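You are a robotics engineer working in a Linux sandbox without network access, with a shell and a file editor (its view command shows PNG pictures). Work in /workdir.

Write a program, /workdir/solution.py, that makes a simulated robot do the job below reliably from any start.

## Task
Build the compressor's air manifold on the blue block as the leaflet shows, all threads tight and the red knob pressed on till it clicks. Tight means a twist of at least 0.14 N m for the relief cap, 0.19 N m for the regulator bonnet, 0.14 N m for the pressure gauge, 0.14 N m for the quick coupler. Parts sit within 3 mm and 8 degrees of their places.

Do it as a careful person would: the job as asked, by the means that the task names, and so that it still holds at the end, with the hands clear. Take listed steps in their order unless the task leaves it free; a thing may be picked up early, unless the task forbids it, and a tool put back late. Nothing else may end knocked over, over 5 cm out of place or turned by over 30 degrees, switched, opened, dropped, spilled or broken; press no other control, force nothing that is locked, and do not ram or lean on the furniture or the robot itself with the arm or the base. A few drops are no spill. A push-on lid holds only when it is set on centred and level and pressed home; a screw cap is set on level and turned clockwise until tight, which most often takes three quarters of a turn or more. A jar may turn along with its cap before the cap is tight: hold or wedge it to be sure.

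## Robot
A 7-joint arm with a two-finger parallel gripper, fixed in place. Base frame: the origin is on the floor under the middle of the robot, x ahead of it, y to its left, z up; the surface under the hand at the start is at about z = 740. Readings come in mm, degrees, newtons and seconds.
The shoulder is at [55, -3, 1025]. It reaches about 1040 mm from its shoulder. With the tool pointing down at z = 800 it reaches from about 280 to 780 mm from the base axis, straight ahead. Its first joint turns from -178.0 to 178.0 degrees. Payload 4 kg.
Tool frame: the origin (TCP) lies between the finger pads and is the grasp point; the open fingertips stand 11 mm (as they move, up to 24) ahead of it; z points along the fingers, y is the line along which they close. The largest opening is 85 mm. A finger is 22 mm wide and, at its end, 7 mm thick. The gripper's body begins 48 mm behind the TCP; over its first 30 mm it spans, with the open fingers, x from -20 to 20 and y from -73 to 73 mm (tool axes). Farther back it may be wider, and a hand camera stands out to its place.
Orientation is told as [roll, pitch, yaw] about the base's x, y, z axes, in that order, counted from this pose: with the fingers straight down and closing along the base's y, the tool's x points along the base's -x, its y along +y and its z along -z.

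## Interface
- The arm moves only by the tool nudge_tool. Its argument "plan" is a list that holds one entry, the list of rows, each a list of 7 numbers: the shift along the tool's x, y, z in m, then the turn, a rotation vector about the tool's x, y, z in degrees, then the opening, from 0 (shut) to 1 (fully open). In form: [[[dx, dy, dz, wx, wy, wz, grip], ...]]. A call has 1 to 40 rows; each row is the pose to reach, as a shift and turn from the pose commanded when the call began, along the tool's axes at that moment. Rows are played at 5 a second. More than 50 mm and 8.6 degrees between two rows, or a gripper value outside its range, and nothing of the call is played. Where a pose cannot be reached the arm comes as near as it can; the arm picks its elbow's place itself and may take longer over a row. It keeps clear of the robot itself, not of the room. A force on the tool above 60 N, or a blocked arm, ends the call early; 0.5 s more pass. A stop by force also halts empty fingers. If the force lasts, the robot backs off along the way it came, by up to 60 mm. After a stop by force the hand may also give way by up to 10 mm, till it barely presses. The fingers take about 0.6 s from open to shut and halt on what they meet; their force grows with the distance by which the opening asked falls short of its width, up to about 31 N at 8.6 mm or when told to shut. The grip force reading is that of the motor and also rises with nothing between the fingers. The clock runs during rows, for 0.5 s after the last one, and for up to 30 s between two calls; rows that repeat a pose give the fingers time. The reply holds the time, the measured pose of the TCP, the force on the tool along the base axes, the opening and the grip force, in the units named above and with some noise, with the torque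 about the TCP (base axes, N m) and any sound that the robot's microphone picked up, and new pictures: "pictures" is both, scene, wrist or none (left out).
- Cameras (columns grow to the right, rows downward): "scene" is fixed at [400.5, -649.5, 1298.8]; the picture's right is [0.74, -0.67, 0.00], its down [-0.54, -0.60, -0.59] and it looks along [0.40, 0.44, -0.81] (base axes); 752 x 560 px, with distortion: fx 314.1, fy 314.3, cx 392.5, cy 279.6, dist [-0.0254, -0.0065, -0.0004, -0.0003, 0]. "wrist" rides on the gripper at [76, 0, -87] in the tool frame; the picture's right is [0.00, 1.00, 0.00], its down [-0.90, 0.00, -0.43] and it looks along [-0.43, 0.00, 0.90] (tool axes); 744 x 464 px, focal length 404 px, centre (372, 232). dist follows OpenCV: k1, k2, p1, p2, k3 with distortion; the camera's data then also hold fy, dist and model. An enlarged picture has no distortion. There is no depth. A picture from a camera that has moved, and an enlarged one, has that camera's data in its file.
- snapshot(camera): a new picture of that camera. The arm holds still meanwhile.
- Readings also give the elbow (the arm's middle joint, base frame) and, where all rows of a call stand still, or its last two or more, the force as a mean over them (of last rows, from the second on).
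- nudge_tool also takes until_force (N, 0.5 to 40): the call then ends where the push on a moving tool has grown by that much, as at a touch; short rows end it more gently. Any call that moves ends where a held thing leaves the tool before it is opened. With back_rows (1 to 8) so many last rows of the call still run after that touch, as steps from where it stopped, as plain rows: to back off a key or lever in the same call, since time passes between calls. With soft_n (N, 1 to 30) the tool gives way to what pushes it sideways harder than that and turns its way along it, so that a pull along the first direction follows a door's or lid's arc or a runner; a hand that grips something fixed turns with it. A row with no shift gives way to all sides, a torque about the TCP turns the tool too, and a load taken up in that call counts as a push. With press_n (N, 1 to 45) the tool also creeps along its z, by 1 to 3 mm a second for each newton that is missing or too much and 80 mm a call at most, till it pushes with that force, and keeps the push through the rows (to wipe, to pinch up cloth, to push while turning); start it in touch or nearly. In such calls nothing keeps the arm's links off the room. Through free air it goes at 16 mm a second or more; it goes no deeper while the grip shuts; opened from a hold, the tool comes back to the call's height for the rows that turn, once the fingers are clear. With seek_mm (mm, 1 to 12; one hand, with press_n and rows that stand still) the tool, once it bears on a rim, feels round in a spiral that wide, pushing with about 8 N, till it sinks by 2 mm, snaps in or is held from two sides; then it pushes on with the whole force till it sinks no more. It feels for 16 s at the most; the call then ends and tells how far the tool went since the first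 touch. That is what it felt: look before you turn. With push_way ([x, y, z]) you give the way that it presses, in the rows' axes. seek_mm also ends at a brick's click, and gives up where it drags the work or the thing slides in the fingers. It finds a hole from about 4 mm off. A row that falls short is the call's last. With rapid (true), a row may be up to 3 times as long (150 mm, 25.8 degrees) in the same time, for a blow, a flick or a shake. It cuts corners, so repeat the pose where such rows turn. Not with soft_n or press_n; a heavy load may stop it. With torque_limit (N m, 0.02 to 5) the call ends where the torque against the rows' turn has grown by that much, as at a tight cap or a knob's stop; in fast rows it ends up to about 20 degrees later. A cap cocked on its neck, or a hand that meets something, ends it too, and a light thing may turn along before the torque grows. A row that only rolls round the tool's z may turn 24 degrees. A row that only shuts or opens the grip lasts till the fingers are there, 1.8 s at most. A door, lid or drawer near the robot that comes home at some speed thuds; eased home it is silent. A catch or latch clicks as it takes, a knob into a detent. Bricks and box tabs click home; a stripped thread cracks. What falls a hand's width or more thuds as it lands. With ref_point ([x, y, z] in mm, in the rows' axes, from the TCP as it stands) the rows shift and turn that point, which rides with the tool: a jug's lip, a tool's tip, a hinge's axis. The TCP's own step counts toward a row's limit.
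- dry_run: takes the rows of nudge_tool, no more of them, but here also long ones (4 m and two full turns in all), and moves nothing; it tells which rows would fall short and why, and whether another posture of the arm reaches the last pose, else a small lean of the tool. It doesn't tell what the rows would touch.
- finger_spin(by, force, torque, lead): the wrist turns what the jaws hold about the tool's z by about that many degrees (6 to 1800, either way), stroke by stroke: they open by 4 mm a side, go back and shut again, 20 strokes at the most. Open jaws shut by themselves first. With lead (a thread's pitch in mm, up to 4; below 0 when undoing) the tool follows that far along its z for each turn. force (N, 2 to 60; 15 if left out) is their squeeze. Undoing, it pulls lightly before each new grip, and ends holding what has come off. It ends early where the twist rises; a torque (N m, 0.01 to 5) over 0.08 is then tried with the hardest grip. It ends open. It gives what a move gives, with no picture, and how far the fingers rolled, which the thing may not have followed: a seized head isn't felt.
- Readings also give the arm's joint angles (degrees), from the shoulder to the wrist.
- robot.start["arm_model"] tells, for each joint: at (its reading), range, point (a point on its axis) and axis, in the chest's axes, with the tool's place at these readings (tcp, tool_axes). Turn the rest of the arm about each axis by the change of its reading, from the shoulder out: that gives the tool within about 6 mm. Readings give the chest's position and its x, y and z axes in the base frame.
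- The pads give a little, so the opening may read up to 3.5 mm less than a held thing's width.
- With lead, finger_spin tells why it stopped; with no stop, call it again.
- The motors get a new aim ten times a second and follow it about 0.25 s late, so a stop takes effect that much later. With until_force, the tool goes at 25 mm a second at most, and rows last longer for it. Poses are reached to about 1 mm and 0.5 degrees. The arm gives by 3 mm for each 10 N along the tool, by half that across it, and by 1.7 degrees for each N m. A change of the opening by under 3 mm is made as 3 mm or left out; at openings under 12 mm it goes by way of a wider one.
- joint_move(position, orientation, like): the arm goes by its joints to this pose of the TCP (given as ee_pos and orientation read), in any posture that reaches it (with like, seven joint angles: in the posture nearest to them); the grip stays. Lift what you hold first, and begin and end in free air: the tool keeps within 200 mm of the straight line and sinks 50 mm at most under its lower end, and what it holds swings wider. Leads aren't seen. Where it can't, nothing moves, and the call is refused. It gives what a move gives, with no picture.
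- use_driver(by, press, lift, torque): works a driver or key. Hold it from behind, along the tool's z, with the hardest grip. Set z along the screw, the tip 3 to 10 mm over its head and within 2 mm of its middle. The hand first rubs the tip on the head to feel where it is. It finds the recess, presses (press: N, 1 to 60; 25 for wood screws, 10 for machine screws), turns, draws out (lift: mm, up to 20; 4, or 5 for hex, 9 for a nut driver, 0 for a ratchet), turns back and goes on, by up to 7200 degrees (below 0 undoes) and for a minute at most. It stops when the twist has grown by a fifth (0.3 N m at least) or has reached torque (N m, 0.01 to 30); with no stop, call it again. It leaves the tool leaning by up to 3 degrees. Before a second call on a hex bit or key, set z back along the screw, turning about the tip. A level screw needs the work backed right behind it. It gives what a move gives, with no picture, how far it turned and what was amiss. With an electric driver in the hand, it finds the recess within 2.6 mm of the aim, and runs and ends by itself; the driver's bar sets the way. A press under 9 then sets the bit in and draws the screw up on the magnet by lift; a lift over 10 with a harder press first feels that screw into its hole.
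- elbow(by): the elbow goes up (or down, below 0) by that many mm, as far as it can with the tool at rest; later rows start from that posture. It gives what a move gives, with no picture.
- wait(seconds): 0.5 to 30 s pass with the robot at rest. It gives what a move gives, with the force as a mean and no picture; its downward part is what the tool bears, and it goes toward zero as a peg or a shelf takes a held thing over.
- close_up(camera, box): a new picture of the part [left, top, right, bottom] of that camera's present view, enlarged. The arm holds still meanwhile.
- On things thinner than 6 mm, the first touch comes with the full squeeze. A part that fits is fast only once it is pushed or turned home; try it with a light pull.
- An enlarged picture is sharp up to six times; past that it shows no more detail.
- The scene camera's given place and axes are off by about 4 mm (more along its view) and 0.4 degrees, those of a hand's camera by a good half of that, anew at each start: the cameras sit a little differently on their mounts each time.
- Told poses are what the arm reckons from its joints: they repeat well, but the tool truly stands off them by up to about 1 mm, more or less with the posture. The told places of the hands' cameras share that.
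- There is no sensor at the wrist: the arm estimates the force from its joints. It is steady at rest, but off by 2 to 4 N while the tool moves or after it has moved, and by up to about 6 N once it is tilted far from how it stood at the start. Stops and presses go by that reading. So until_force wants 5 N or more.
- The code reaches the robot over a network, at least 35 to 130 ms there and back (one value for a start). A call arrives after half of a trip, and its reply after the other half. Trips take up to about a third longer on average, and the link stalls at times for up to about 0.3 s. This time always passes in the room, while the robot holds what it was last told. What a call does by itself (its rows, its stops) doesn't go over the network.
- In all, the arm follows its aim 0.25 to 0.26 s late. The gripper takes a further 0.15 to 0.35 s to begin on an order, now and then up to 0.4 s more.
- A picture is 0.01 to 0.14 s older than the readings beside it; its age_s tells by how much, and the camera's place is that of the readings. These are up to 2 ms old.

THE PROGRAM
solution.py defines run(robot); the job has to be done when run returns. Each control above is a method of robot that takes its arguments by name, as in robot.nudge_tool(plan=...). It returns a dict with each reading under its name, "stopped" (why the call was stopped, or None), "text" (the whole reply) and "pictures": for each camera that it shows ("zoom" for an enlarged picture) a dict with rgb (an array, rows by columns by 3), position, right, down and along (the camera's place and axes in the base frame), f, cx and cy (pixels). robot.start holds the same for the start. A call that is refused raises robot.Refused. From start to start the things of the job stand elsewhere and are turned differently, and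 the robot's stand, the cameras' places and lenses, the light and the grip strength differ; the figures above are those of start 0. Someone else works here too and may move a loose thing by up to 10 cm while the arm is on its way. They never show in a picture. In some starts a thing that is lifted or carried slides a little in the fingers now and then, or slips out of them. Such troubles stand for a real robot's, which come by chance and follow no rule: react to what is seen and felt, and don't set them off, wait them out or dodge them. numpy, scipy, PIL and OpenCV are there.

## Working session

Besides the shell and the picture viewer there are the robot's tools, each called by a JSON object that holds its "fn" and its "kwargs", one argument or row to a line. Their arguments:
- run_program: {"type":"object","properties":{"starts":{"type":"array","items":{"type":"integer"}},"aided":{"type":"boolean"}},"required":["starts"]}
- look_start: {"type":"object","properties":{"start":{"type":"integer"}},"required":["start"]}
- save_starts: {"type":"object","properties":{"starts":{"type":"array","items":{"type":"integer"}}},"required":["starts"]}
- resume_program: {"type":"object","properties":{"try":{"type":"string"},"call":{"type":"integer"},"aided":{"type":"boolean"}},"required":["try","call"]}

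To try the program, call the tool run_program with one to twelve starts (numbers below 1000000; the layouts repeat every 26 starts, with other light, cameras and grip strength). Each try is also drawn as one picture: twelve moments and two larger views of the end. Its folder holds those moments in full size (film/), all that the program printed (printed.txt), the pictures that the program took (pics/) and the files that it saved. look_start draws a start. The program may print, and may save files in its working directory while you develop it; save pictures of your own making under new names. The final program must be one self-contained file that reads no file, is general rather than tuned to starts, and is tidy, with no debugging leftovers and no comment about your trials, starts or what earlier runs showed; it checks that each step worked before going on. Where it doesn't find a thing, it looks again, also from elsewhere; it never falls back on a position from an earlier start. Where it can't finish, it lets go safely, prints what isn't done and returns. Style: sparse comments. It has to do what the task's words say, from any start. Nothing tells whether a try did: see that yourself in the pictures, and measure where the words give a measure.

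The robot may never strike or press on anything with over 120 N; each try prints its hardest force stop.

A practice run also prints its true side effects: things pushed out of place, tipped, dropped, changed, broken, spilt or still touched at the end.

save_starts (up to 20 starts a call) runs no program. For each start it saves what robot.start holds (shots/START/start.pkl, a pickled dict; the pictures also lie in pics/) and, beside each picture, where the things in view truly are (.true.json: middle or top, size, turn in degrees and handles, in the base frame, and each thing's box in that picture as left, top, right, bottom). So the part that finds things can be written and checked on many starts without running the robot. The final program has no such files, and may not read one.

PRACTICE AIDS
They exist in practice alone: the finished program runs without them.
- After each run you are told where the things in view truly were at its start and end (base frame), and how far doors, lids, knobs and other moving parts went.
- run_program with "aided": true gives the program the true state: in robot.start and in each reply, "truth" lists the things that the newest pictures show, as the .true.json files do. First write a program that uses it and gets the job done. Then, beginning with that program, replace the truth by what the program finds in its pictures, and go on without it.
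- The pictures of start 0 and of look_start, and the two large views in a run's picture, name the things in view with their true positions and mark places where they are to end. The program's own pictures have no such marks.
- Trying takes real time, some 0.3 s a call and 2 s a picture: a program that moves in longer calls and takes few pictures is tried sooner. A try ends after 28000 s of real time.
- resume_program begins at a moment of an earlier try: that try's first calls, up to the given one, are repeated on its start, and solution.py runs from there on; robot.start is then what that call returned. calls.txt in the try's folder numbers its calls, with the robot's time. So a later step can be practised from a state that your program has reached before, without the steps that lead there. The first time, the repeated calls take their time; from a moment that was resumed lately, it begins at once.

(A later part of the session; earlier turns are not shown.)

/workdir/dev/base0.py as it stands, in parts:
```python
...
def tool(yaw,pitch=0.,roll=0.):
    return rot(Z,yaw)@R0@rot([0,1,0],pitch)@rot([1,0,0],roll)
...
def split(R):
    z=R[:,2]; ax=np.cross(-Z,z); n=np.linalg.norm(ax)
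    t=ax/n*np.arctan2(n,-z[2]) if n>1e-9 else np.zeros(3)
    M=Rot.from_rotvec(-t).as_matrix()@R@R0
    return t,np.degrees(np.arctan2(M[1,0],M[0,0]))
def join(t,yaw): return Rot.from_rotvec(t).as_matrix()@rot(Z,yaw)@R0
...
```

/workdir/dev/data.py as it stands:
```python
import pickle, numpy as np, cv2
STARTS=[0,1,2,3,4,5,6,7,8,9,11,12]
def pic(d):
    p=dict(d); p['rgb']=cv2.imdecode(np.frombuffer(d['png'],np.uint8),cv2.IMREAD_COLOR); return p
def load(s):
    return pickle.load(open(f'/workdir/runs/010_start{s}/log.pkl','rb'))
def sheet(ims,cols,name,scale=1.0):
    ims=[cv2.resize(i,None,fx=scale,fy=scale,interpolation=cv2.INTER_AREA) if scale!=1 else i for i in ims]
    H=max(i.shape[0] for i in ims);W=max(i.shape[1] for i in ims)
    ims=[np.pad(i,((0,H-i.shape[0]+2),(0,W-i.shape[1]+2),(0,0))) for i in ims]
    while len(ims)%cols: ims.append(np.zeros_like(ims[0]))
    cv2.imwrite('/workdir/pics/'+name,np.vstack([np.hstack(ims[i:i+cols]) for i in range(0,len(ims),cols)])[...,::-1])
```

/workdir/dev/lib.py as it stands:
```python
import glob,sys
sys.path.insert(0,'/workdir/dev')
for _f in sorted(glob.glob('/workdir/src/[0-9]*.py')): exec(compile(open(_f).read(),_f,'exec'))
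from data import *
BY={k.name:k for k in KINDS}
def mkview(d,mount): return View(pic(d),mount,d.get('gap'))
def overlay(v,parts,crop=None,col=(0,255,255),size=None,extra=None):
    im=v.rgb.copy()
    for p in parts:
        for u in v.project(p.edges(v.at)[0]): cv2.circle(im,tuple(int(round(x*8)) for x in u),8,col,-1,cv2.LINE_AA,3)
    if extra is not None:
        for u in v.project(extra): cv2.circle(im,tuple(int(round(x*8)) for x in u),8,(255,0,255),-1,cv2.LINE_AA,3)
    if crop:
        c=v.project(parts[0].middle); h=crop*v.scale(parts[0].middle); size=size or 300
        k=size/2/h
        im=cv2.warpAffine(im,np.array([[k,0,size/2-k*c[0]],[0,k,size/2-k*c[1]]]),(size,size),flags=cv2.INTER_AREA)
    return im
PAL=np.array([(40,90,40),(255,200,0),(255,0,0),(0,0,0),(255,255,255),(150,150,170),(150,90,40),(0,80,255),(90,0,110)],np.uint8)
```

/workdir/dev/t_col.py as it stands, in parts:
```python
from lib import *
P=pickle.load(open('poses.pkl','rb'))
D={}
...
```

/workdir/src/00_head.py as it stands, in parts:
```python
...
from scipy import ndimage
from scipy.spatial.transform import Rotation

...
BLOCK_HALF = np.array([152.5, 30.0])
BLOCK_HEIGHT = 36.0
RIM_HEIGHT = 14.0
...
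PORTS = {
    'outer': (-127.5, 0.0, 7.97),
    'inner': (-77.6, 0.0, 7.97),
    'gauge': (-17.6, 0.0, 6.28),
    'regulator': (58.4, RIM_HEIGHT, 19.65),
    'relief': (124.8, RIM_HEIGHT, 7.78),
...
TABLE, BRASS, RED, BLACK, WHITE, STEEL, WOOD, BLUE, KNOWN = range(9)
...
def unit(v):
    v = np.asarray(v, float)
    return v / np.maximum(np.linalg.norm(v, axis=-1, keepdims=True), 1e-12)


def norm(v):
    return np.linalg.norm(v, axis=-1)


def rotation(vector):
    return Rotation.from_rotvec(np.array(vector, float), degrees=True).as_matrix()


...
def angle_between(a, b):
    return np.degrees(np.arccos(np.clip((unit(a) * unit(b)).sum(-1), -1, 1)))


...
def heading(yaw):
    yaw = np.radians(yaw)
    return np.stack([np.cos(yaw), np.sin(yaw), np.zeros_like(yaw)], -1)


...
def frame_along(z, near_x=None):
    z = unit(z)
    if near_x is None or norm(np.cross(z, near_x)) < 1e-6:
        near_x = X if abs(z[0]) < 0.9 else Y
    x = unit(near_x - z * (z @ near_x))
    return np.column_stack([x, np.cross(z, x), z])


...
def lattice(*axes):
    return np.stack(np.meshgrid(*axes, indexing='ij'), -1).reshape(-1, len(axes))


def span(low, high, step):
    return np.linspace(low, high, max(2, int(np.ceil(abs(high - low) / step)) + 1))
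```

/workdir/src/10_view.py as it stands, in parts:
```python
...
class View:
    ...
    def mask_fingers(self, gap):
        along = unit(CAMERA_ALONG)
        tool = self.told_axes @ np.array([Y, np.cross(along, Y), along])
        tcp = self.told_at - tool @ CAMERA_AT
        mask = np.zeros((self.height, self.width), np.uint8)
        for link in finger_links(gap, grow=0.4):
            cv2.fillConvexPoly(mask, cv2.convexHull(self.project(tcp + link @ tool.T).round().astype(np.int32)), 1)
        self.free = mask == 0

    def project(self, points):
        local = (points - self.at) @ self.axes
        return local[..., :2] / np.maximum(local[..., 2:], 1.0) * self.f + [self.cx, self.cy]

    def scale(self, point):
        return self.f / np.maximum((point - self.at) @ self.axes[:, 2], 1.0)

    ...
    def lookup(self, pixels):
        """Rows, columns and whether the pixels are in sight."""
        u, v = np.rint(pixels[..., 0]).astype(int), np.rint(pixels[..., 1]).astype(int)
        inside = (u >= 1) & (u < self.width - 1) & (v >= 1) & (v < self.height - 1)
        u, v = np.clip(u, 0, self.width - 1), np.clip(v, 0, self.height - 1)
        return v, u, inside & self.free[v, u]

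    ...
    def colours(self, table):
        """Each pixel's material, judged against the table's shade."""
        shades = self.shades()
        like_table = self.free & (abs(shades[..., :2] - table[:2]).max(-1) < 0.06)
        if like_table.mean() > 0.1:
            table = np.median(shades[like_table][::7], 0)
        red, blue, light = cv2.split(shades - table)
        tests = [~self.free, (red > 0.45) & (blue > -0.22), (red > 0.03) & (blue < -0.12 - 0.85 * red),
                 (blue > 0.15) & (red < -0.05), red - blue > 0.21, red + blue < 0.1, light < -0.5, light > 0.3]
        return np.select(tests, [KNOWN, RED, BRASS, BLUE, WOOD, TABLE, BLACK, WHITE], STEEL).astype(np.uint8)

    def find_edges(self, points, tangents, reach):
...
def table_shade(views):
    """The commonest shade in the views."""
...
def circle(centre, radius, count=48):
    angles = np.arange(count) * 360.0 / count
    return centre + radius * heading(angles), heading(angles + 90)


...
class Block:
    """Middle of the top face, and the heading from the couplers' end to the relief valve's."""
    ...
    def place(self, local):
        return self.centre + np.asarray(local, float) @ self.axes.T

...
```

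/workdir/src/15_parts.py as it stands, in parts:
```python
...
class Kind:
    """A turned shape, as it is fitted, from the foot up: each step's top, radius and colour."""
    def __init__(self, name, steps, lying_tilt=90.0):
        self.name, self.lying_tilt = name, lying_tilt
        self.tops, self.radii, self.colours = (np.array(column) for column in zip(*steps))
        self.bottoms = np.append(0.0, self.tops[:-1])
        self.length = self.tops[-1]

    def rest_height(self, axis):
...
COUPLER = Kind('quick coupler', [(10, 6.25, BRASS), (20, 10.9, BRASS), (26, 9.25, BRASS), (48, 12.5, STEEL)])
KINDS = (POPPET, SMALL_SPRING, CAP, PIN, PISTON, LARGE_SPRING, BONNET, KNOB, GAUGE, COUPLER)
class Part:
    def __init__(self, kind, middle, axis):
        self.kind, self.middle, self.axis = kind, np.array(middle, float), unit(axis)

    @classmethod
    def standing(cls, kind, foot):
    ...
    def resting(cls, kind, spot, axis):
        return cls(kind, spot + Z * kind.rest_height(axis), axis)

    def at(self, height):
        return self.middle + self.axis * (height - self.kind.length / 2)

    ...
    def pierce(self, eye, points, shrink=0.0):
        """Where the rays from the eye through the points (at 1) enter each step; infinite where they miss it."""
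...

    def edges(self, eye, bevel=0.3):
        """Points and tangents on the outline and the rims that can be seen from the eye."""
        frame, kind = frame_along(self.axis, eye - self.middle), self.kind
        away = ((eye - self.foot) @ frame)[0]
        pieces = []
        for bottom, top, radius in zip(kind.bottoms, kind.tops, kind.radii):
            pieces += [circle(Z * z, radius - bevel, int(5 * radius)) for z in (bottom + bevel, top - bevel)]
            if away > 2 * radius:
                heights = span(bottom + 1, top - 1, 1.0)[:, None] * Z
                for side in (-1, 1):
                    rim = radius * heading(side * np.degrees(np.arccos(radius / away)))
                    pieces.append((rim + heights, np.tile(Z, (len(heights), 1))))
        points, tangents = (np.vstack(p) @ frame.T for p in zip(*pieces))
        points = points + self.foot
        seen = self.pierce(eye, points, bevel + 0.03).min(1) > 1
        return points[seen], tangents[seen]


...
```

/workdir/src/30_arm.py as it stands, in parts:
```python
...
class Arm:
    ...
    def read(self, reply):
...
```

View /workdir/pics/a.png

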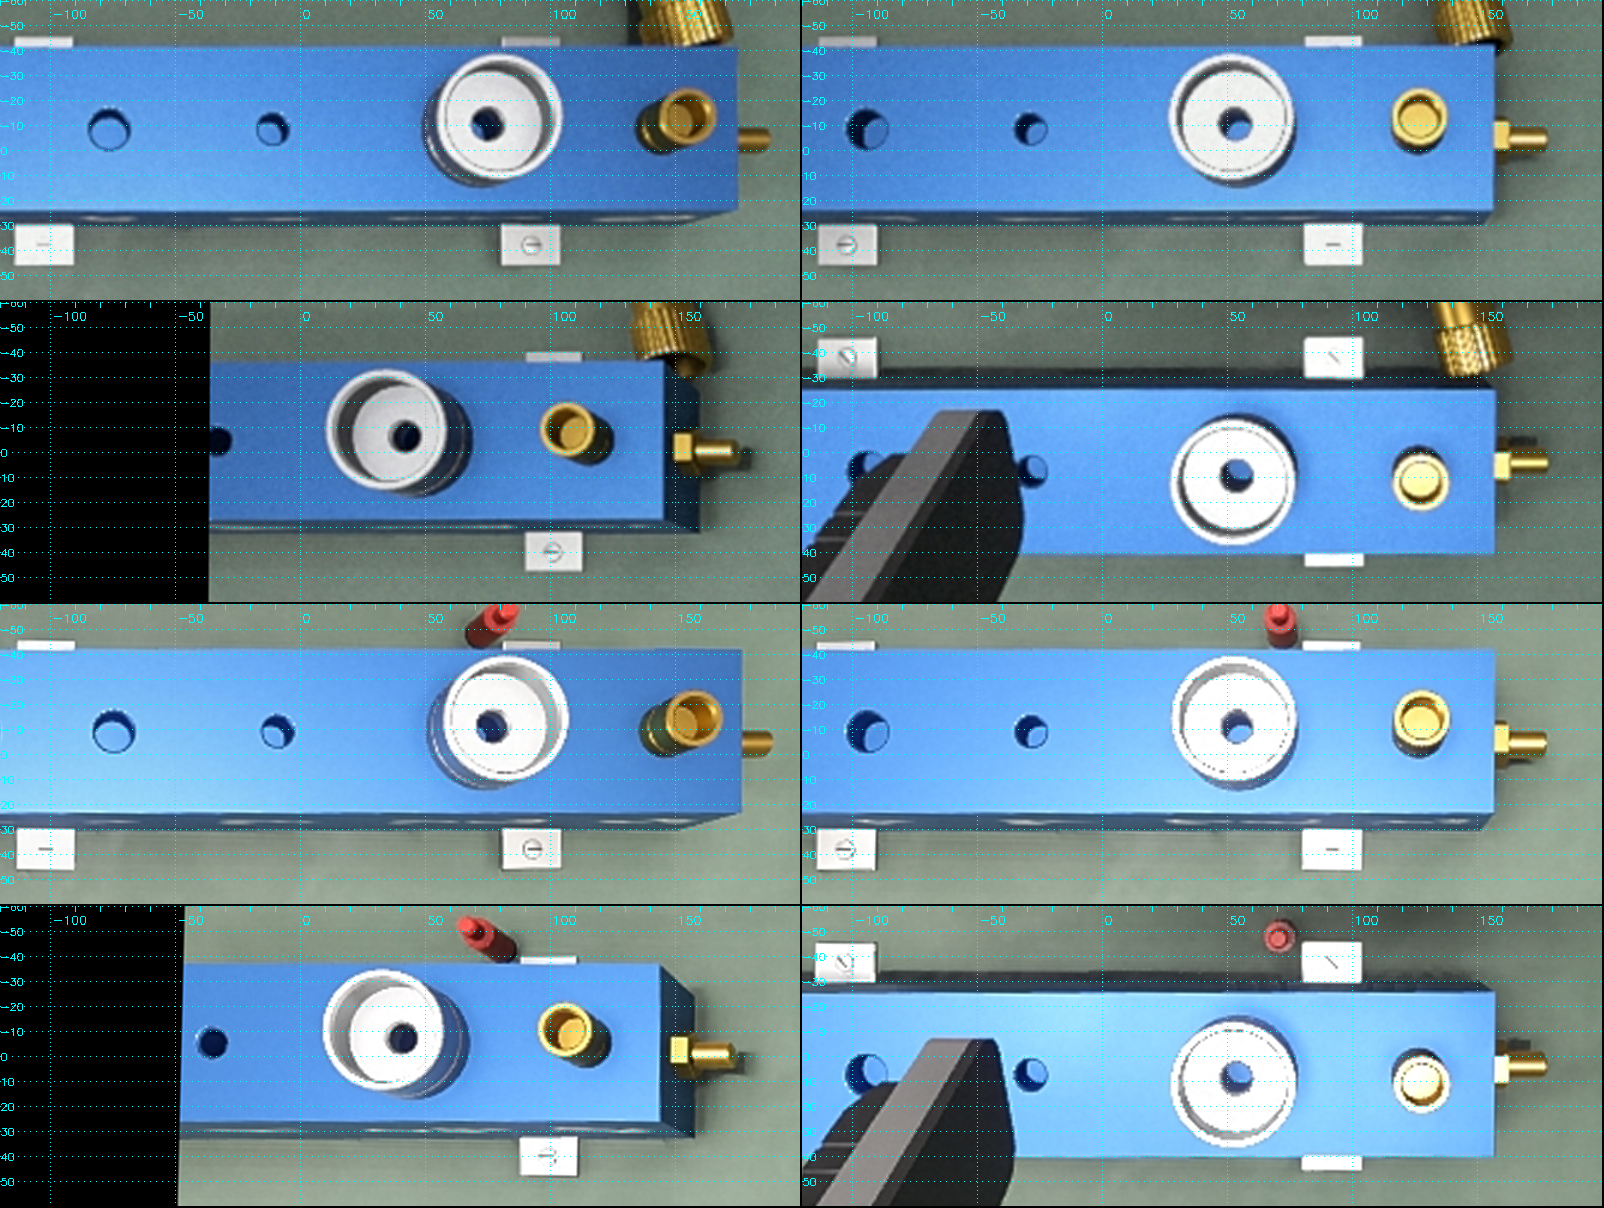

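```bash
cd /workdir && python3 - <<'EOF'
p='src/10_view.py'; s=open(p).read()
s=s.replace('''        tests = [~self.free, (red > 0.45) & (blue > -0.22), (red > 0.03) & (blue < -0.12 - 0.85 * red),
                 (blue > 0.15) & (red < -0.05), red - blue > 0.21, red + blue < 0.1, light < -0.5, light > 0.3]
        return np.select(tests, [KNOWN, RED, BRASS, BLUE, WOOD, TABLE, BLACK, WHITE], STEEL).astype(np.uint8)
''','''        tests = [(~self.free, KNOWN), ((red > 0.45) & (blue > -0.22), RED),
                 ((red > 0.03) & (blue < -0.12 - 0.85 * red), BRASS), ((blue > 0.15) & (red < -0.05), BLUE),
                 (red - blue > 0.21, WOOD), (self.tone[..., 0] > 245, WHITE), (red + blue < 0.1, TABLE),
                 (light < -0.5, BLACK), (light > 0.3, WHITE)]
        return np.select(*zip(*tests), STEEL).astype(np.uint8)

    def cover(self, mask, points, value=1):
        """Fills the outline of a convex cloud of points."""
        points = points[(points - self.at) @ self.axes[:, 2] > 20]
        if len(points) > 2:
            cv2.fillConvexPoly(mask, cv2.convexHull(self.project(points).round().astype(np.int32)), value)
''')
s=s.replace('''            cv2.fillConvexPoly(mask, cv2.convexHull(self.project(tcp + link @ tool.T).round().astype(np.int32)), 1)
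''','''            self.cover(mask, tcp + link @ tool.T)
''')
open(p,'w').write(s)
p='src/00_head.py'; s=open(p).read()
s=s.replace("from scipy.spatial.transform","from scipy.spatial import ConvexHull\nfrom scipy.spatial.transform")
open(p,'w').write(s)
p='src/15_parts.py'; s=open(p).read()
s=s.replace('''    def edges(self, eye''','''    def hides(self, eye, points):
        return self.pierce(eye, points, 0.3).min(1) < 1

    def clouds(self, grow=0.0):
        """Points on both rims of each step."""
        frame, kind = frame_along(self.axis), self.kind
        return [self.foot + np.vstack([circle(Z * z, radius + grow, 16)[0] for z in (bottom - grow, top + grow)]) @ frame.T
                for bottom, top, radius in zip(kind.bottoms, kind.tops, kind.radii)]

    def edges(self, eye''')
s=s.replace('''        self.length = self.tops[-1]
''','''        self.length, self.radius = self.tops[-1], self.radii.max()
        self.reach = np.hypot(self.length / 2, self.radius)
''')
s=s.replace('''        self.kind, self.middle, self.axis = kind, np.array(middle, float), unit(axis)
''','''        self.kind, self.middle, self.axis = kind, np.array(middle, float), unit(axis)
        self.reach = kind.reach
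''')
open(p,'w').write(s)
EOF
cat > src/20_world.py <<'EOF'

# ---------------------------------------------------------------- the bench

class Solid:
    """A convex body."""

    def __init__(self, corners):
        self.corners, self.middle = corners, corners.mean(0)
        self.reach = norm(corners - self.middle).max()
        self.planes = np.unique(ConvexHull(corners).equations.round(4), axis=0)

    def distance(self, points):
        return (points @ self.planes[:, :3].T + self.planes[:, 3]).max(-1)

    def hides(self, eye, points):
        start, end = (p @ self.planes[:, :3].T + self.planes[:, 3] + 0.3 for p in (eye, points))
        cross = start / np.where(abs(start - end) < 1e-9, 1e-9, start - end)
        enter = np.where(start > end, cross, 0).max(1).clip(0)
        leave = np.where(start <= end, cross, 1).min(1).clip(max=1)
        return enter < leave

    def clouds(self, grow=0.0):
        corners = self.corners + grow * np.sign(self.corners - self.middle)
        share = span(0, 1, 0.1)[:, None, None, None]
        return [(corners * share + corners[:, None] * (1 - share)).reshape(-1, 3)]


# The fixture, measured from the middle of the block's top: spans of boxes, then feet, heights and radii of studs.
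RACKS = [((67.5, 317.5), (-140, -100), (-36, -12)), ((-297.5, -77.5), (-140, -100), (-36, -12))]
FITTINGS = [((80, 105), (-46, 46), (-36, -32)), ((-115, -90), (-46, 46), (-36, -32)), ((152, 176), (-8, 8), (-26, -10))]
PEGS = [((102.5, -120, -12), 8, 6.5), ((227.5, -120, -12), 13, 3.5)]
STUDS = [((PORTS['regulator'][0], 0, 0), RIM_HEIGHT, 21.8), ((PORTS['relief'][0], 0, 0), RIM_HEIGHT, 9.8)]
STUDS += [((x, -120, -12), 0.5, 4.2) for x in (75.5, 309.5, -85.5, -289.5)]
LEAFLET = np.array([(x, y, z) for x in (-210, 210) for y, z in ((0, 0), (-135, 266), (-193, 0))], float)
ZONE_LOW, ZONE_HIGH = np.array([-520.0, -340.0]), np.array([520.0, 330.0])


def find_leaflet(block, views, colours):
    """The wedge whose white front, with the bare table round it, agrees best with the pictures."""
    front = span(-200, 200, 20)[:, None] * X
    sides = [np.array([x, -135 * k, 266 * k]) for x in (-205, 205) for k in span(0.02, 0.3, 0.04)]
    paper = np.vstack([front + [0, -2.5, 5], sides])
    bare = np.vstack([front + Y * 4, lattice((-215, 215), span(-10, 4, 2), (0,))])
    best = np.array([0.0, -220.0, 0.0])
    for steps in ((span(-140, 140, 10), span(-70, 70, 5), span(-12, 12, 2)),
                  (span(-10, 10, 2), span(-6, 6, 1), span(-2, 2, 0.4))):
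        tries = best + lattice(*steps)
        turns = np.stack([heading(tries[:, 2]), heading(tries[:, 2] + 90), np.tile(Z, (len(tries), 1))], 1)
        feet = tries * [1, 1, 0] - Z * BLOCK_HEIGHT
        score = 0
        for points, wanted in ((paper, (WHITE, STEEL)), (bare, (TABLE,))):
            points = block.place(feet[:, None] + points @ turns)
            votes, counts = 0, 0
            for view, colour in zip(views, colours):
                rows, columns, seen = view.lookup(view.project(points))
                votes, counts = votes + seen * np.isin(colour[rows, columns], wanted), counts + seen
            score = score + (votes / np.maximum(counts, 1)).mean(1) / 2
        index = np.argmax(score > score.max() - 1e-9)
        best = tries[score > score.max() - 0.01].mean(0)
    if score[index] > 0.7:
        return Solid(block.place(best * [1, 1, 0] - Z * BLOCK_HEIGHT + LEAFLET @ rotation(Z * best[2]).T))


class Bench:
    """All that stands on the table: the fixture, the leaflet, the parts, and other things as a field of distances."""
    CELL = 8.0

    def __init__(self, block, views):
        self.shade = table_shade(views)
        self.loose, self.fitted, self.field = [], [], None
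        self.set_block(block)
        self.leaflet = find_leaflet(block, views, [view.colours(self.shade) for view in views])

    def set_block(self, block):
        self.block, self.table = block, block.table
        body = [(-half, half) for half in BLOCK_HALF] + [(-BLOCK_HEIGHT, 0)]
        self.body, *boxes = (Solid(block.place(lattice(*box))) for box in [body] + RACKS + FITTINGS)
        self.racks, self.fittings = boxes[:len(RACKS)], boxes[len(RACKS):]
        studs = [Part.standing(Kind('stud', [(height, radius, STEEL)]), block.place(foot)) for foot, height, radius in PEGS + STUDS]
        self.pegs = studs[:len(PEGS)]
        self.fittings += studs[len(PEGS):]

    def things(self, skip=()):
        things = [self.body, self.leaflet] + self.racks + self.pegs + self.fittings + self.loose + self.fitted
        return [thing for thing in things if thing is not None and not any(thing is other for other in skip)]

    def level(self, spots):
        """Height of the surface under the spots."""
        level = np.full(spots.shape[:-1], self.table)
        for box in self.racks + [self.body]:
            level[box.distance(spots * [1, 1, 0] + Z * (self.table + 10)) < 0] = box.corners[:, 2].max()
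        return level

    def room(self, points, skip=(), limit=30.0):
        """Distance from each point to the nearest thing but the table, up to a limit."""
        flat = points.reshape(-1, 3)
        room = np.full(len(flat), limit)
        if self.field is not None:
            cells = ((flat - self.block.centre) @ self.block.axes - self.field_low) / self.CELL
            room = np.minimum(room, ndimage.map_coordinates(self.field, cells.T, order=1, mode='nearest'))
        low, high = flat.min(0), flat.max(0)
        for thing in self.things(skip):
            if norm(thing.middle - np.clip(thing.middle, low, high)) < thing.reach + limit:
                near = np.nonzero(((flat - thing.middle) ** 2).sum(1) < (thing.reach + limit) ** 2)[0]
                room[near] = np.minimum(room[near], thing.distance(flat[near]))
        return room.reshape(points.shape[:-1])

    def hidden(self, eye, points, skip=()):
        hidden = np.zeros(len(points), bool)
        way = unit(points.mean(0) - eye)
        for thing in self.things(skip):
            if norm(np.cross(thing.middle - eye, way)) < thing.reach + 50:
                hidden |= thing.hides(eye, points)
        return hidden

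    def unexplained(self, view, skip=()):
        """The view's colours, with all that is already known struck out."""
        colours = view.colours(self.shade)
        mask = np.zeros_like(colours)
        for box in self.racks + [self.body]:
            view.cover(mask, box.clouds(1.0)[0])
        top = np.zeros_like(colours)
        for box in self.racks:
            view.cover(top, box.corners[box.corners[:, 2] > box.middle[2]])
        colours[(mask > top) & np.isin(colours, (BLACK, TABLE))] = KNOWN
        plain = [self.body] + self.racks + self.pegs
        for thing in self.things(list(skip) + plain):
            for cloud in thing.clouds(1.0):
                view.cover(colours, cloud, KNOWN)
        return colours

    def map_others(self, views):
        """Carves away all space through which some view sees the table or a known thing."""
        self.field_low = np.append(ZONE_LOW - 200, -BLOCK_HEIGHT)
        axes = [np.arange(low, high, self.CELL) for low, high in zip(self.field_low, np.append(ZONE_HIGH + 200, 400))]
        local = lattice(*axes).reshape(*map(len, axes), 3)
        clear = []
        for view in views:
            free = np.isin(view.colours(self.shade), (TABLE, KNOWN)).astype(np.uint8)
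            for thing in self.things():
                for cloud in thing.clouds(6.0):
                    view.cover(free, cloud)
            clear.append(cv2.morphologyEx(free, cv2.MORPH_CLOSE, np.ones((7, 7), np.uint8)) > 0)
        full = np.zeros(local.shape[:3], bool)
        standing = np.ones(local.shape[:2], bool)
        for level in range(full.shape[2]):
            points = self.block.place(local[:, :, level][standing])
            carved, watched = np.zeros((2, len(points)), bool)
            for view, free in zip(views, clear):
                rows, columns, seen = view.lookup(view.project(points))
                carved |= seen & free[rows, columns]
                watched |= seen
            if level == 0:
                near = local[:, :, 0][standing]
                carved |= (near[:, 1] > 200) & (abs(near[:, 0]) < 450) & ~watched
            standing[standing] = ~carved
            if level == 0:
                standing = ndimage.binary_opening(standing, np.ones((2, 2), bool))
            full[:, :, level] = standing
        self.field = (ndimage.distance_transform_edt(~full) - 0.5) * self.CELL if full.any() else None


# ---------------------------------------------------------------- finding parts

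# How well each colour in the picture (columns) bears out a material (rows); the first row is for a part's surroundings.
MERIT = np.array([[0.0, -0.5, -0.5, -0.2, -0.4, -0.3, 0.0, 0.0, 0.0],
                  [-1.0, 1.0, -1.0, -0.3, 0.2, -0.3, -0.1, -0.3, 0.0],
                  [-1.0, -1.0, 1.0, -0.2, -0.5, -0.7, -0.3, -0.3, 0.0],
                  [-1.0, -0.5, -0.3, 1.0, -1.0, 0.4, -0.5, -0.3, 0.0],
                  [-1.0, -1.0, -1.0, -0.5, 1.0, 0.6, -0.5, -0.3, 0.0],
                  [-0.3, -0.7, -1.0, 0.2, 0.8, 1.0, -0.2, -0.3, 0.0]], np.float32)


def resting_axes(kind, step=15):
    return [Z, -Z] + [rotation(Z * yaw) @ rotation(Y * kind.lying_tilt) @ Z for yaw in range(0, 360, step)]


def judge(part, shifts, views, colours):
    """How well the colours bear out the part at each shift: the share of its outline, and the area."""
    step = max(1.1, part.reach / 11)
    line = np.arange(-np.ceil(part.reach / step) - 3, np.ceil(part.reach / step) + 3.5) * step
    merit, seen, areas = 0.0, 0.0, []
    for view, colour in zip(views, colours):
        centres = view.project(part.middle + shifts)
        if not (abs(centres - [view.width / 2, view.height / 2]) < [view.width / 2, view.height / 2]).all(1).any():
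            continue
        points = part.middle + lattice(line, line) @ frame_along(part.middle - view.at)[:, :2].T
        entry = part.pierce(view.at, points)
        material = np.where(entry.min(1) < np.inf, part.kind.colours[entry.argmin(1)], 0)
        used = cv2.dilate((material > 0).astype(np.uint8).reshape(len(line), -1), np.ones((3, 3), np.uint8), iterations=2).ravel() > 0
        pixels = np.rint(centres[:, None] + view.project(points[used]) - view.project(part.middle)).astype(int)
        found = np.pad(colour, 1, constant_values=KNOWN)[np.clip(pixels[..., 1] + 1, 0, view.height + 1),
                                                         np.clip(pixels[..., 0] + 1, 0, view.width + 1)]
        merit = merit + MERIT[material[used], found].sum(1)
        seen = seen + (found[:, material[used] > 0] != KNOWN).sum(1)
        areas.append((material > 0).sum())
    if not areas:
        return np.zeros(len(shifts)), np.zeros(len(shifts))
    share = merit / np.maximum(seen, 0.8 * np.mean(areas))
    return share, share * np.mean(areas) * step ** 2


def candidates(kind, spots, bench, views, colours):
    """The likeliest resting pose of this kind in each patch of spots that shows its colours."""
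    spots = spots * [1, 1, 0] + Z * bench.level(spots)[:, None]
    wanted = MERIT[kind.colours].max(0) > 0.5
    likely = np.zeros(len(spots), bool)
    for height in (kind.radius, kind.length / 2 + 4):
        votes, counts = 0, 0
        for view, colour in zip(views, colours):
            rows, columns, seen = view.lookup(view.project(spots + Z * height))
            near = cv2.dilate(wanted[colour].astype(np.uint8), np.ones((5, 5), np.uint8))[rows, columns]
            votes, counts = votes + seen * near, counts + seen * ((colour[rows, columns] != KNOWN) | (near > 0))
        likely |= votes > 0.55 * counts
    spots = spots[likely]
    found = []
    patches = np.unique(np.floor(spots / [48, 48, 5]), axis=0, return_inverse=True)[1].ravel()
    for patch in np.unique(patches):
        group = spots[patches == patch]
        first = group[len(group) // 2]
        for axes in np.split(resting_axes(kind), (1, 2)):
            best = (0.0, 0.0, None)
            for axis in axes:
                part = Part.resting(kind, first, axis)
                share, area = judge(part, group - first, views, colours)
                index = area.argmax()
                if area[index] > best[0] and share[index] > 0.2:
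                    best = area[index], share[index], Part(kind, part.middle + group[index] - first, axis)
            if best[2] is not None:
                found.append(best)
    return found


def find_parts(kinds, spots, bench, views, skip=()):
    """Places the wanted kinds on the spots, those that explain most of the pictures first."""
    colours = [bench.unexplained(view, skip) for view in views]
    found = [entry for kind in dict.fromkeys(kinds) for entry in candidates(kind, spots, bench, views, colours)]
    wanted, parts = list(kinds), []
    for area, share, part in sorted(found, key=lambda entry: -entry[0] * entry[1]):
        core = part.at(span(2, part.kind.length - 2, 3)[:, None])
        if part.kind in wanted and share > 0.3 and all(other.distance(core).min() > 1 for other in parts):
            wanted.remove(part.kind)
            part.share, part.area = share, area
            parts.append(part)
    return parts

EOF
cd dev && cat > t_find.py <<'EOF'
from lib import *
import time
P=pickle.load(open('poses.pkl','rb'))
for s in (map(int,sys.argv[1:]) if sys.argv[1:] else STARTS):
    L=load(s); V=[mkview(d,L['mount']) for d in L['survey']]; B=Block(*L['block'])
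    t0=time.time(); W=Bench(B,V); t1=time.time()
    spots=B.place(lattice(span(-430,430,3),span(-300,260,3),(0,)))
    F=find_parts(list(KINDS)+[COUPLER],spots,W,V); t2=time.time()
    print('start',s,len(F),'%.1f %.1f'%(t1-t0,t2-t1),None if W.leaflet is None else ((W.leaflet.corners[[0,3]]-B.centre)@B.axes)[:,:2].round().tolist())
    o=[]
    for p in F:
        n,m,a=min([x for x in P[s] if x[0]==p.kind.name],key=lambda x:norm(x[1]-p.middle))
        e,g=norm(m-p.middle),angle_between(a,p.axis)
        o.append('%s %.2f'%(n[-6:],p.share)+(' BAD(%.0f,%.0f)'%(e,g) if e>4 or g>15 else ''))
    print('   ',' | '.join(o))
EOF
python3 t_find.py 0 4 9
```

```text
start 0 11 0.9 32.1 [[-185.0, -205.0], [235.0, -211.0]]
    bonnet 0.61 | r knob 0.77 BAD(1,180) | ef cap 0.76 | piston 0.79 |  gauge 0.66 | spring 0.87 | oupler 0.63 | oupler 0.63 | ve pin 0.78 | poppet 0.56 | spring 0.50
start 4 11 0.9 29.3 [[-194.0, -197.0], [226.0, -212.0]]
    bonnet 0.66 | r knob 0.91 BAD(2,180) | piston 0.86 | ef cap 0.74 |  gauge 0.63 | oupler 0.71 | oupler 0.68 | spring 0.83 | ve pin 0.78 | poppet 0.69 | spring 0.53
start 9 11 0.9 31.5 [[-269.0, -212.0], [151.0, -218.0]]
    bonnet 0.71 BAD(4,5) | r knob 0.91 BAD(2,180) | piston 0.75 | ef cap 0.68 |  gauge 0.63 | oupler 0.68 | spring 0.85 | oupler 0.56 | ve pin 0.47 | poppet 0.58 | spring 0.46
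```

```bash
cd /workdir && python3 - <<'EOF'
p='src/20_world.py'; s=open(p).read()
s=s.replace('''        found = np.pad(colour, 1, constant_values=KNOWN)[np.clip(pixels[..., 1] + 1, 0, view.height + 1),
                                                         np.clip(pixels[..., 0] + 1, 0, view.width + 1)]
''','''        found = colour[pixels[..., 1].clip(0, view.height - 1), pixels[..., 0].clip(0, view.width - 1)]
''')
s=s.replace('''                view.cover(colours, cloud, KNOWN)
        return colours''','''                view.cover(colours, cloud, KNOWN)
        colours[[0, -1]] = colours[:, [0, -1]] = KNOWN
        return colours''')
s=s.replace('''        likely |= votes > 0.55 * counts
''','''        likely |= votes > 0.55 * counts
''')
s=s.replace('''            near = cv2.dilate(wanted[colour].astype(np.uint8), np.ones((5, 5), np.uint8))[rows, columns]
''','''            near = blobs[rows, columns]
''')
s=s.replace('''        for view, colour in zip(views, colours):
            rows, columns, seen = view.lookup(view.project(spots + Z * height))''','''        for view, colour, blobs in zip(views, colours, masks):
            rows, columns, seen = view.lookup(view.project(spots + Z * height))''')
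s=s.replace('''    likely = np.zeros(len(spots), bool)
''','''    masks = []
    for view, colour in zip(views, colours):
        size = int(max(5, kind.radius * view.scale(spots.mean(0)))) | 1
        masks.append(cv2.blur(wanted[colour].astype(np.float32), (size, size)) > 0.3)
    likely = np.zeros(len(spots), bool)
''')
s=s.replace('''                if area[index] > best[0] and share[index] > 0.2:
                    best = area[index], share[index],''','''                if area[index] > best[0] and share[index] > 0.2:
                    best = area[index] * (1.1 if axis[2] > 0.9 else 1), share[index],''')
open(p,'w').write(s)
EOF
cd dev && (python3 t_find.py 0 1 2 3 4 5 > /tmp/a.txt & python3 t_find.py 6 7 8 9 11 12 > /tmp/b.txt; wait; cat /tmp/a.txt /tmp/b.txt)
```

```text
start 0 11 0.9 20.0 [[-185.0, -205.0], [235.0, -211.0]]
    bonnet 0.62 | r knob 0.75 | piston 0.78 |  gauge 0.66 | ef cap 0.76 | spring 0.87 | oupler 0.63 | oupler 0.63 | ve pin 0.77 | poppet 0.56 | spring 0.49
start 1 11 1.2 20.6 [[-229.0, -213.0], [191.0, -214.0]]
    bonnet 0.77 | r knob 0.92 | ef cap 0.89 |  gauge 0.74 | piston 0.71 BAD(2,90) | oupler 0.68 | spring 0.85 | oupler 0.62 | ve pin 0.56 | poppet 0.70 | spring 0.46
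start 2 11 1.0 22.6 [[-268.0, -162.0], [152.0, -171.0]]
    bonnet 0.76 | r knob 0.92 | ef cap 0.81 |  gauge 0.66 | oupler 0.72 | spring 0.80 | oupler 0.60 | piston 0.55 BAD(3,90) | ve pin 0.57 | poppet 0.67 | spring 0.44 BAD(84,90)
start 3 11 1.1 19.3 [[-173.0, -195.0], [247.0, -202.0]]
    bonnet 0.67 | r knob 0.92 | piston 0.82 | ef cap 0.82 |  gauge 0.70 | spring 0.82 | oupler 0.62 | oupler 0.55 | ve pin 0.61 | poppet 0.61 | spring 0.44 BAD(478,90)
start 4 11 1.2 16.9 [[-194.0, -197.0], [226.0, -212.0]]
    bonnet 0.67 | r knob 0.91 | piston 0.86 | ef cap 0.72 |  gauge 0.63 | oupler 0.71 | oupler 0.68 | spring 0.83 | ve pin 0.77 | poppet 0.69 | spring 0.52
start 5 11 1.1 20.4 [[-170.0, -185.0], [249.0, -209.0]]
    bonnet 0.82 | r knob 0.93 | ef cap 0.85 | piston 0.79 |  gauge 0.67 | oupler 0.71 | oupler 0.70 | spring 0.86 | poppet 0.81 | ve pin 0.58 | spring 0.52
start 6 11 1.1 21.9 [[-232.0, -202.0], [187.0, -221.0]]
    bonnet 0.72 | r knob 0.90 |  gauge 0.75 | piston 0.79 | oupler 0.70 | oupler 0.65 | ef cap 0.58 | spring 0.75 | ve pin 0.62 | poppet 0.72 | spring 0.51
start 7 11 1.2 22.7 [[-225.0, -199.0], [195.0, -206.0]]
    bonnet 0.72 BAD(2,124) | r knob 0.90 | piston 0.78 | ef cap 0.75 |  gauge 0.55 | oupler 0.67 | spring 0.77 | oupler 0.49 | ve pin 0.77 | spring 0.58 | poppet 0.51
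start 8 11 1.5 22.9 [[-194.0, -211.0], [225.0, -194.0]]
    bonnet 0.74 | r knob 0.89 | piston 0.84 |  gauge 0.62 | oupler 0.65 | ef cap 0.56 | spring 0.80 | oupler 0.48 | ve pin 0.71 | spring 0.62 BAD(657,90) | poppet 0.69
start 9 11 1.3 19.1 [[-269.0, -212.0], [151.0, -218.0]]
    bonnet 0.71 BAD(4,5) | r knob 0.88 | piston 0.75 | ef cap 0.68 |  gauge 0.63 | oupler 0.68 | spring 0.85 | oupler 0.56 | ve pin 0.48 | poppet 0.59 | spring 0.47
start 11 11 1.2 16.9 [[-187.0, -213.0], [233.0, -220.0]]
    bonnet 0.84 BAD(1,84) | r knob 0.88 | ef cap 0.74 | piston 0.71 BAD(4,90) | oupler 0.75 |  gauge 0.57 | spring 0.82 | oupler 0.48 | ve pin 0.54 | poppet 0.70 | spring 0.42
start 12 11 1.1 21.0 [[-201.0, -218.0], [219.0, -219.0]]
    bonnet 0.67 | r knob 0.88 | ef cap 0.84 |  gauge 0.71 | piston 0.68 | oupler 0.77 | oupler 0.72 | spring 0.78 | poppet 0.64 | ve pin 0.50 | spring 0.44
```

```bash
cd /workdir
python3 -c "
import pickle,numpy as np
for s in (0,1):
    st=pickle.load(open(f'shots/{s}/start.pkl','rb')); m=st['arm_model']
    for k,v in m.items(): print(k,v)
    print(st['chest position'],st['chest axes'])
"
```

```text
at [-58.38, 16.77, 1.51, 91.31, -0.6, 71.98, -120.17]
range [[-175.0, 175.0], [-126.0, 126.0], [-175.0, 175.0], [2.0, 145.0], [-175.0, 175.0], [-117.0, 117.0], [-175.0, 175.0]]
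point [[60.0, 0.0, -128.4], [55.4, -2.8, 0.0], [81.8, -57.8, 201.4], [119.1, -106.3, 402.8], [223.8, -274.7, 338.1], [274.3, -361.8, 305.3], [274.8, -361.4, 137.8]]
axis [[0.0, 0.0, 1.0], [0.8516, 0.5242, 0.0], [-0.1512, 0.2457, -0.9575], [0.8645, 0.5025, -0.0076], [-0.4757, 0.8231, 0.3102], [0.8662, 0.4998, 0.0023], [-0.0015, -0.0019, 1.0]]
slides [False, False, False, False, False, False, False]
tcp [275.0, -361.1, -4.2]
tool_axes [[-1.0, 0.0032, -0.0015], [0.0032, 1.0, 0.0019], [0.0015, 0.0019, -1.0]]
[0.1, -0.0, 1024.9] [[1.0, -0.0004, 0.0], [0.0004, 1.0, 0.0], [0.0, 0.0, 1.0]]
at [-78.29, 6.36, 0.81, 88.89, -0.13, 84.76, -100.89]
range [[-175.0, 175.0], [-126.0, 126.0], [-175.0, 175.0], [2.0, 145.0], [-175.0, 175.0], [-117.0, 117.0], [-175.0, 175.0]]
point [[60.0, 0.0, -128.4], [54.7, -1.1, 0.0], [53.2, -25.2, 209.1], [64.2, -46.8, 418.2], [109.7, -249.4, 399.1], [129.8, -353.0, 389.4], [130.1, -352.9, 221.9]]
axis [[0.0, 0.0, 1.0], [0.9792, 0.203, 0.0], [-0.0225, 0.1085, -0.9938], [0.9819, 0.1892, -0.0016], [-0.1883, 0.9778, 0.0915], [0.982, 0.189, 0.0007], [-0.0007, -0.0003, 1.0]]
slides [False, False, False, False, False, False, False]
tcp [130.2, -352.9, 79.9]
tool_axes [[-1.0, -0.0001, -0.0007], [-0.0001, 1.0, 0.0003], [0.0007, 0.0003, -1.0]]
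[-0.1, -0.1, 1025.1] [[1.0, 0.0, 0.0], [0.0, 1.0, 0.0], [0.0, 0.0, 1.0]]
```

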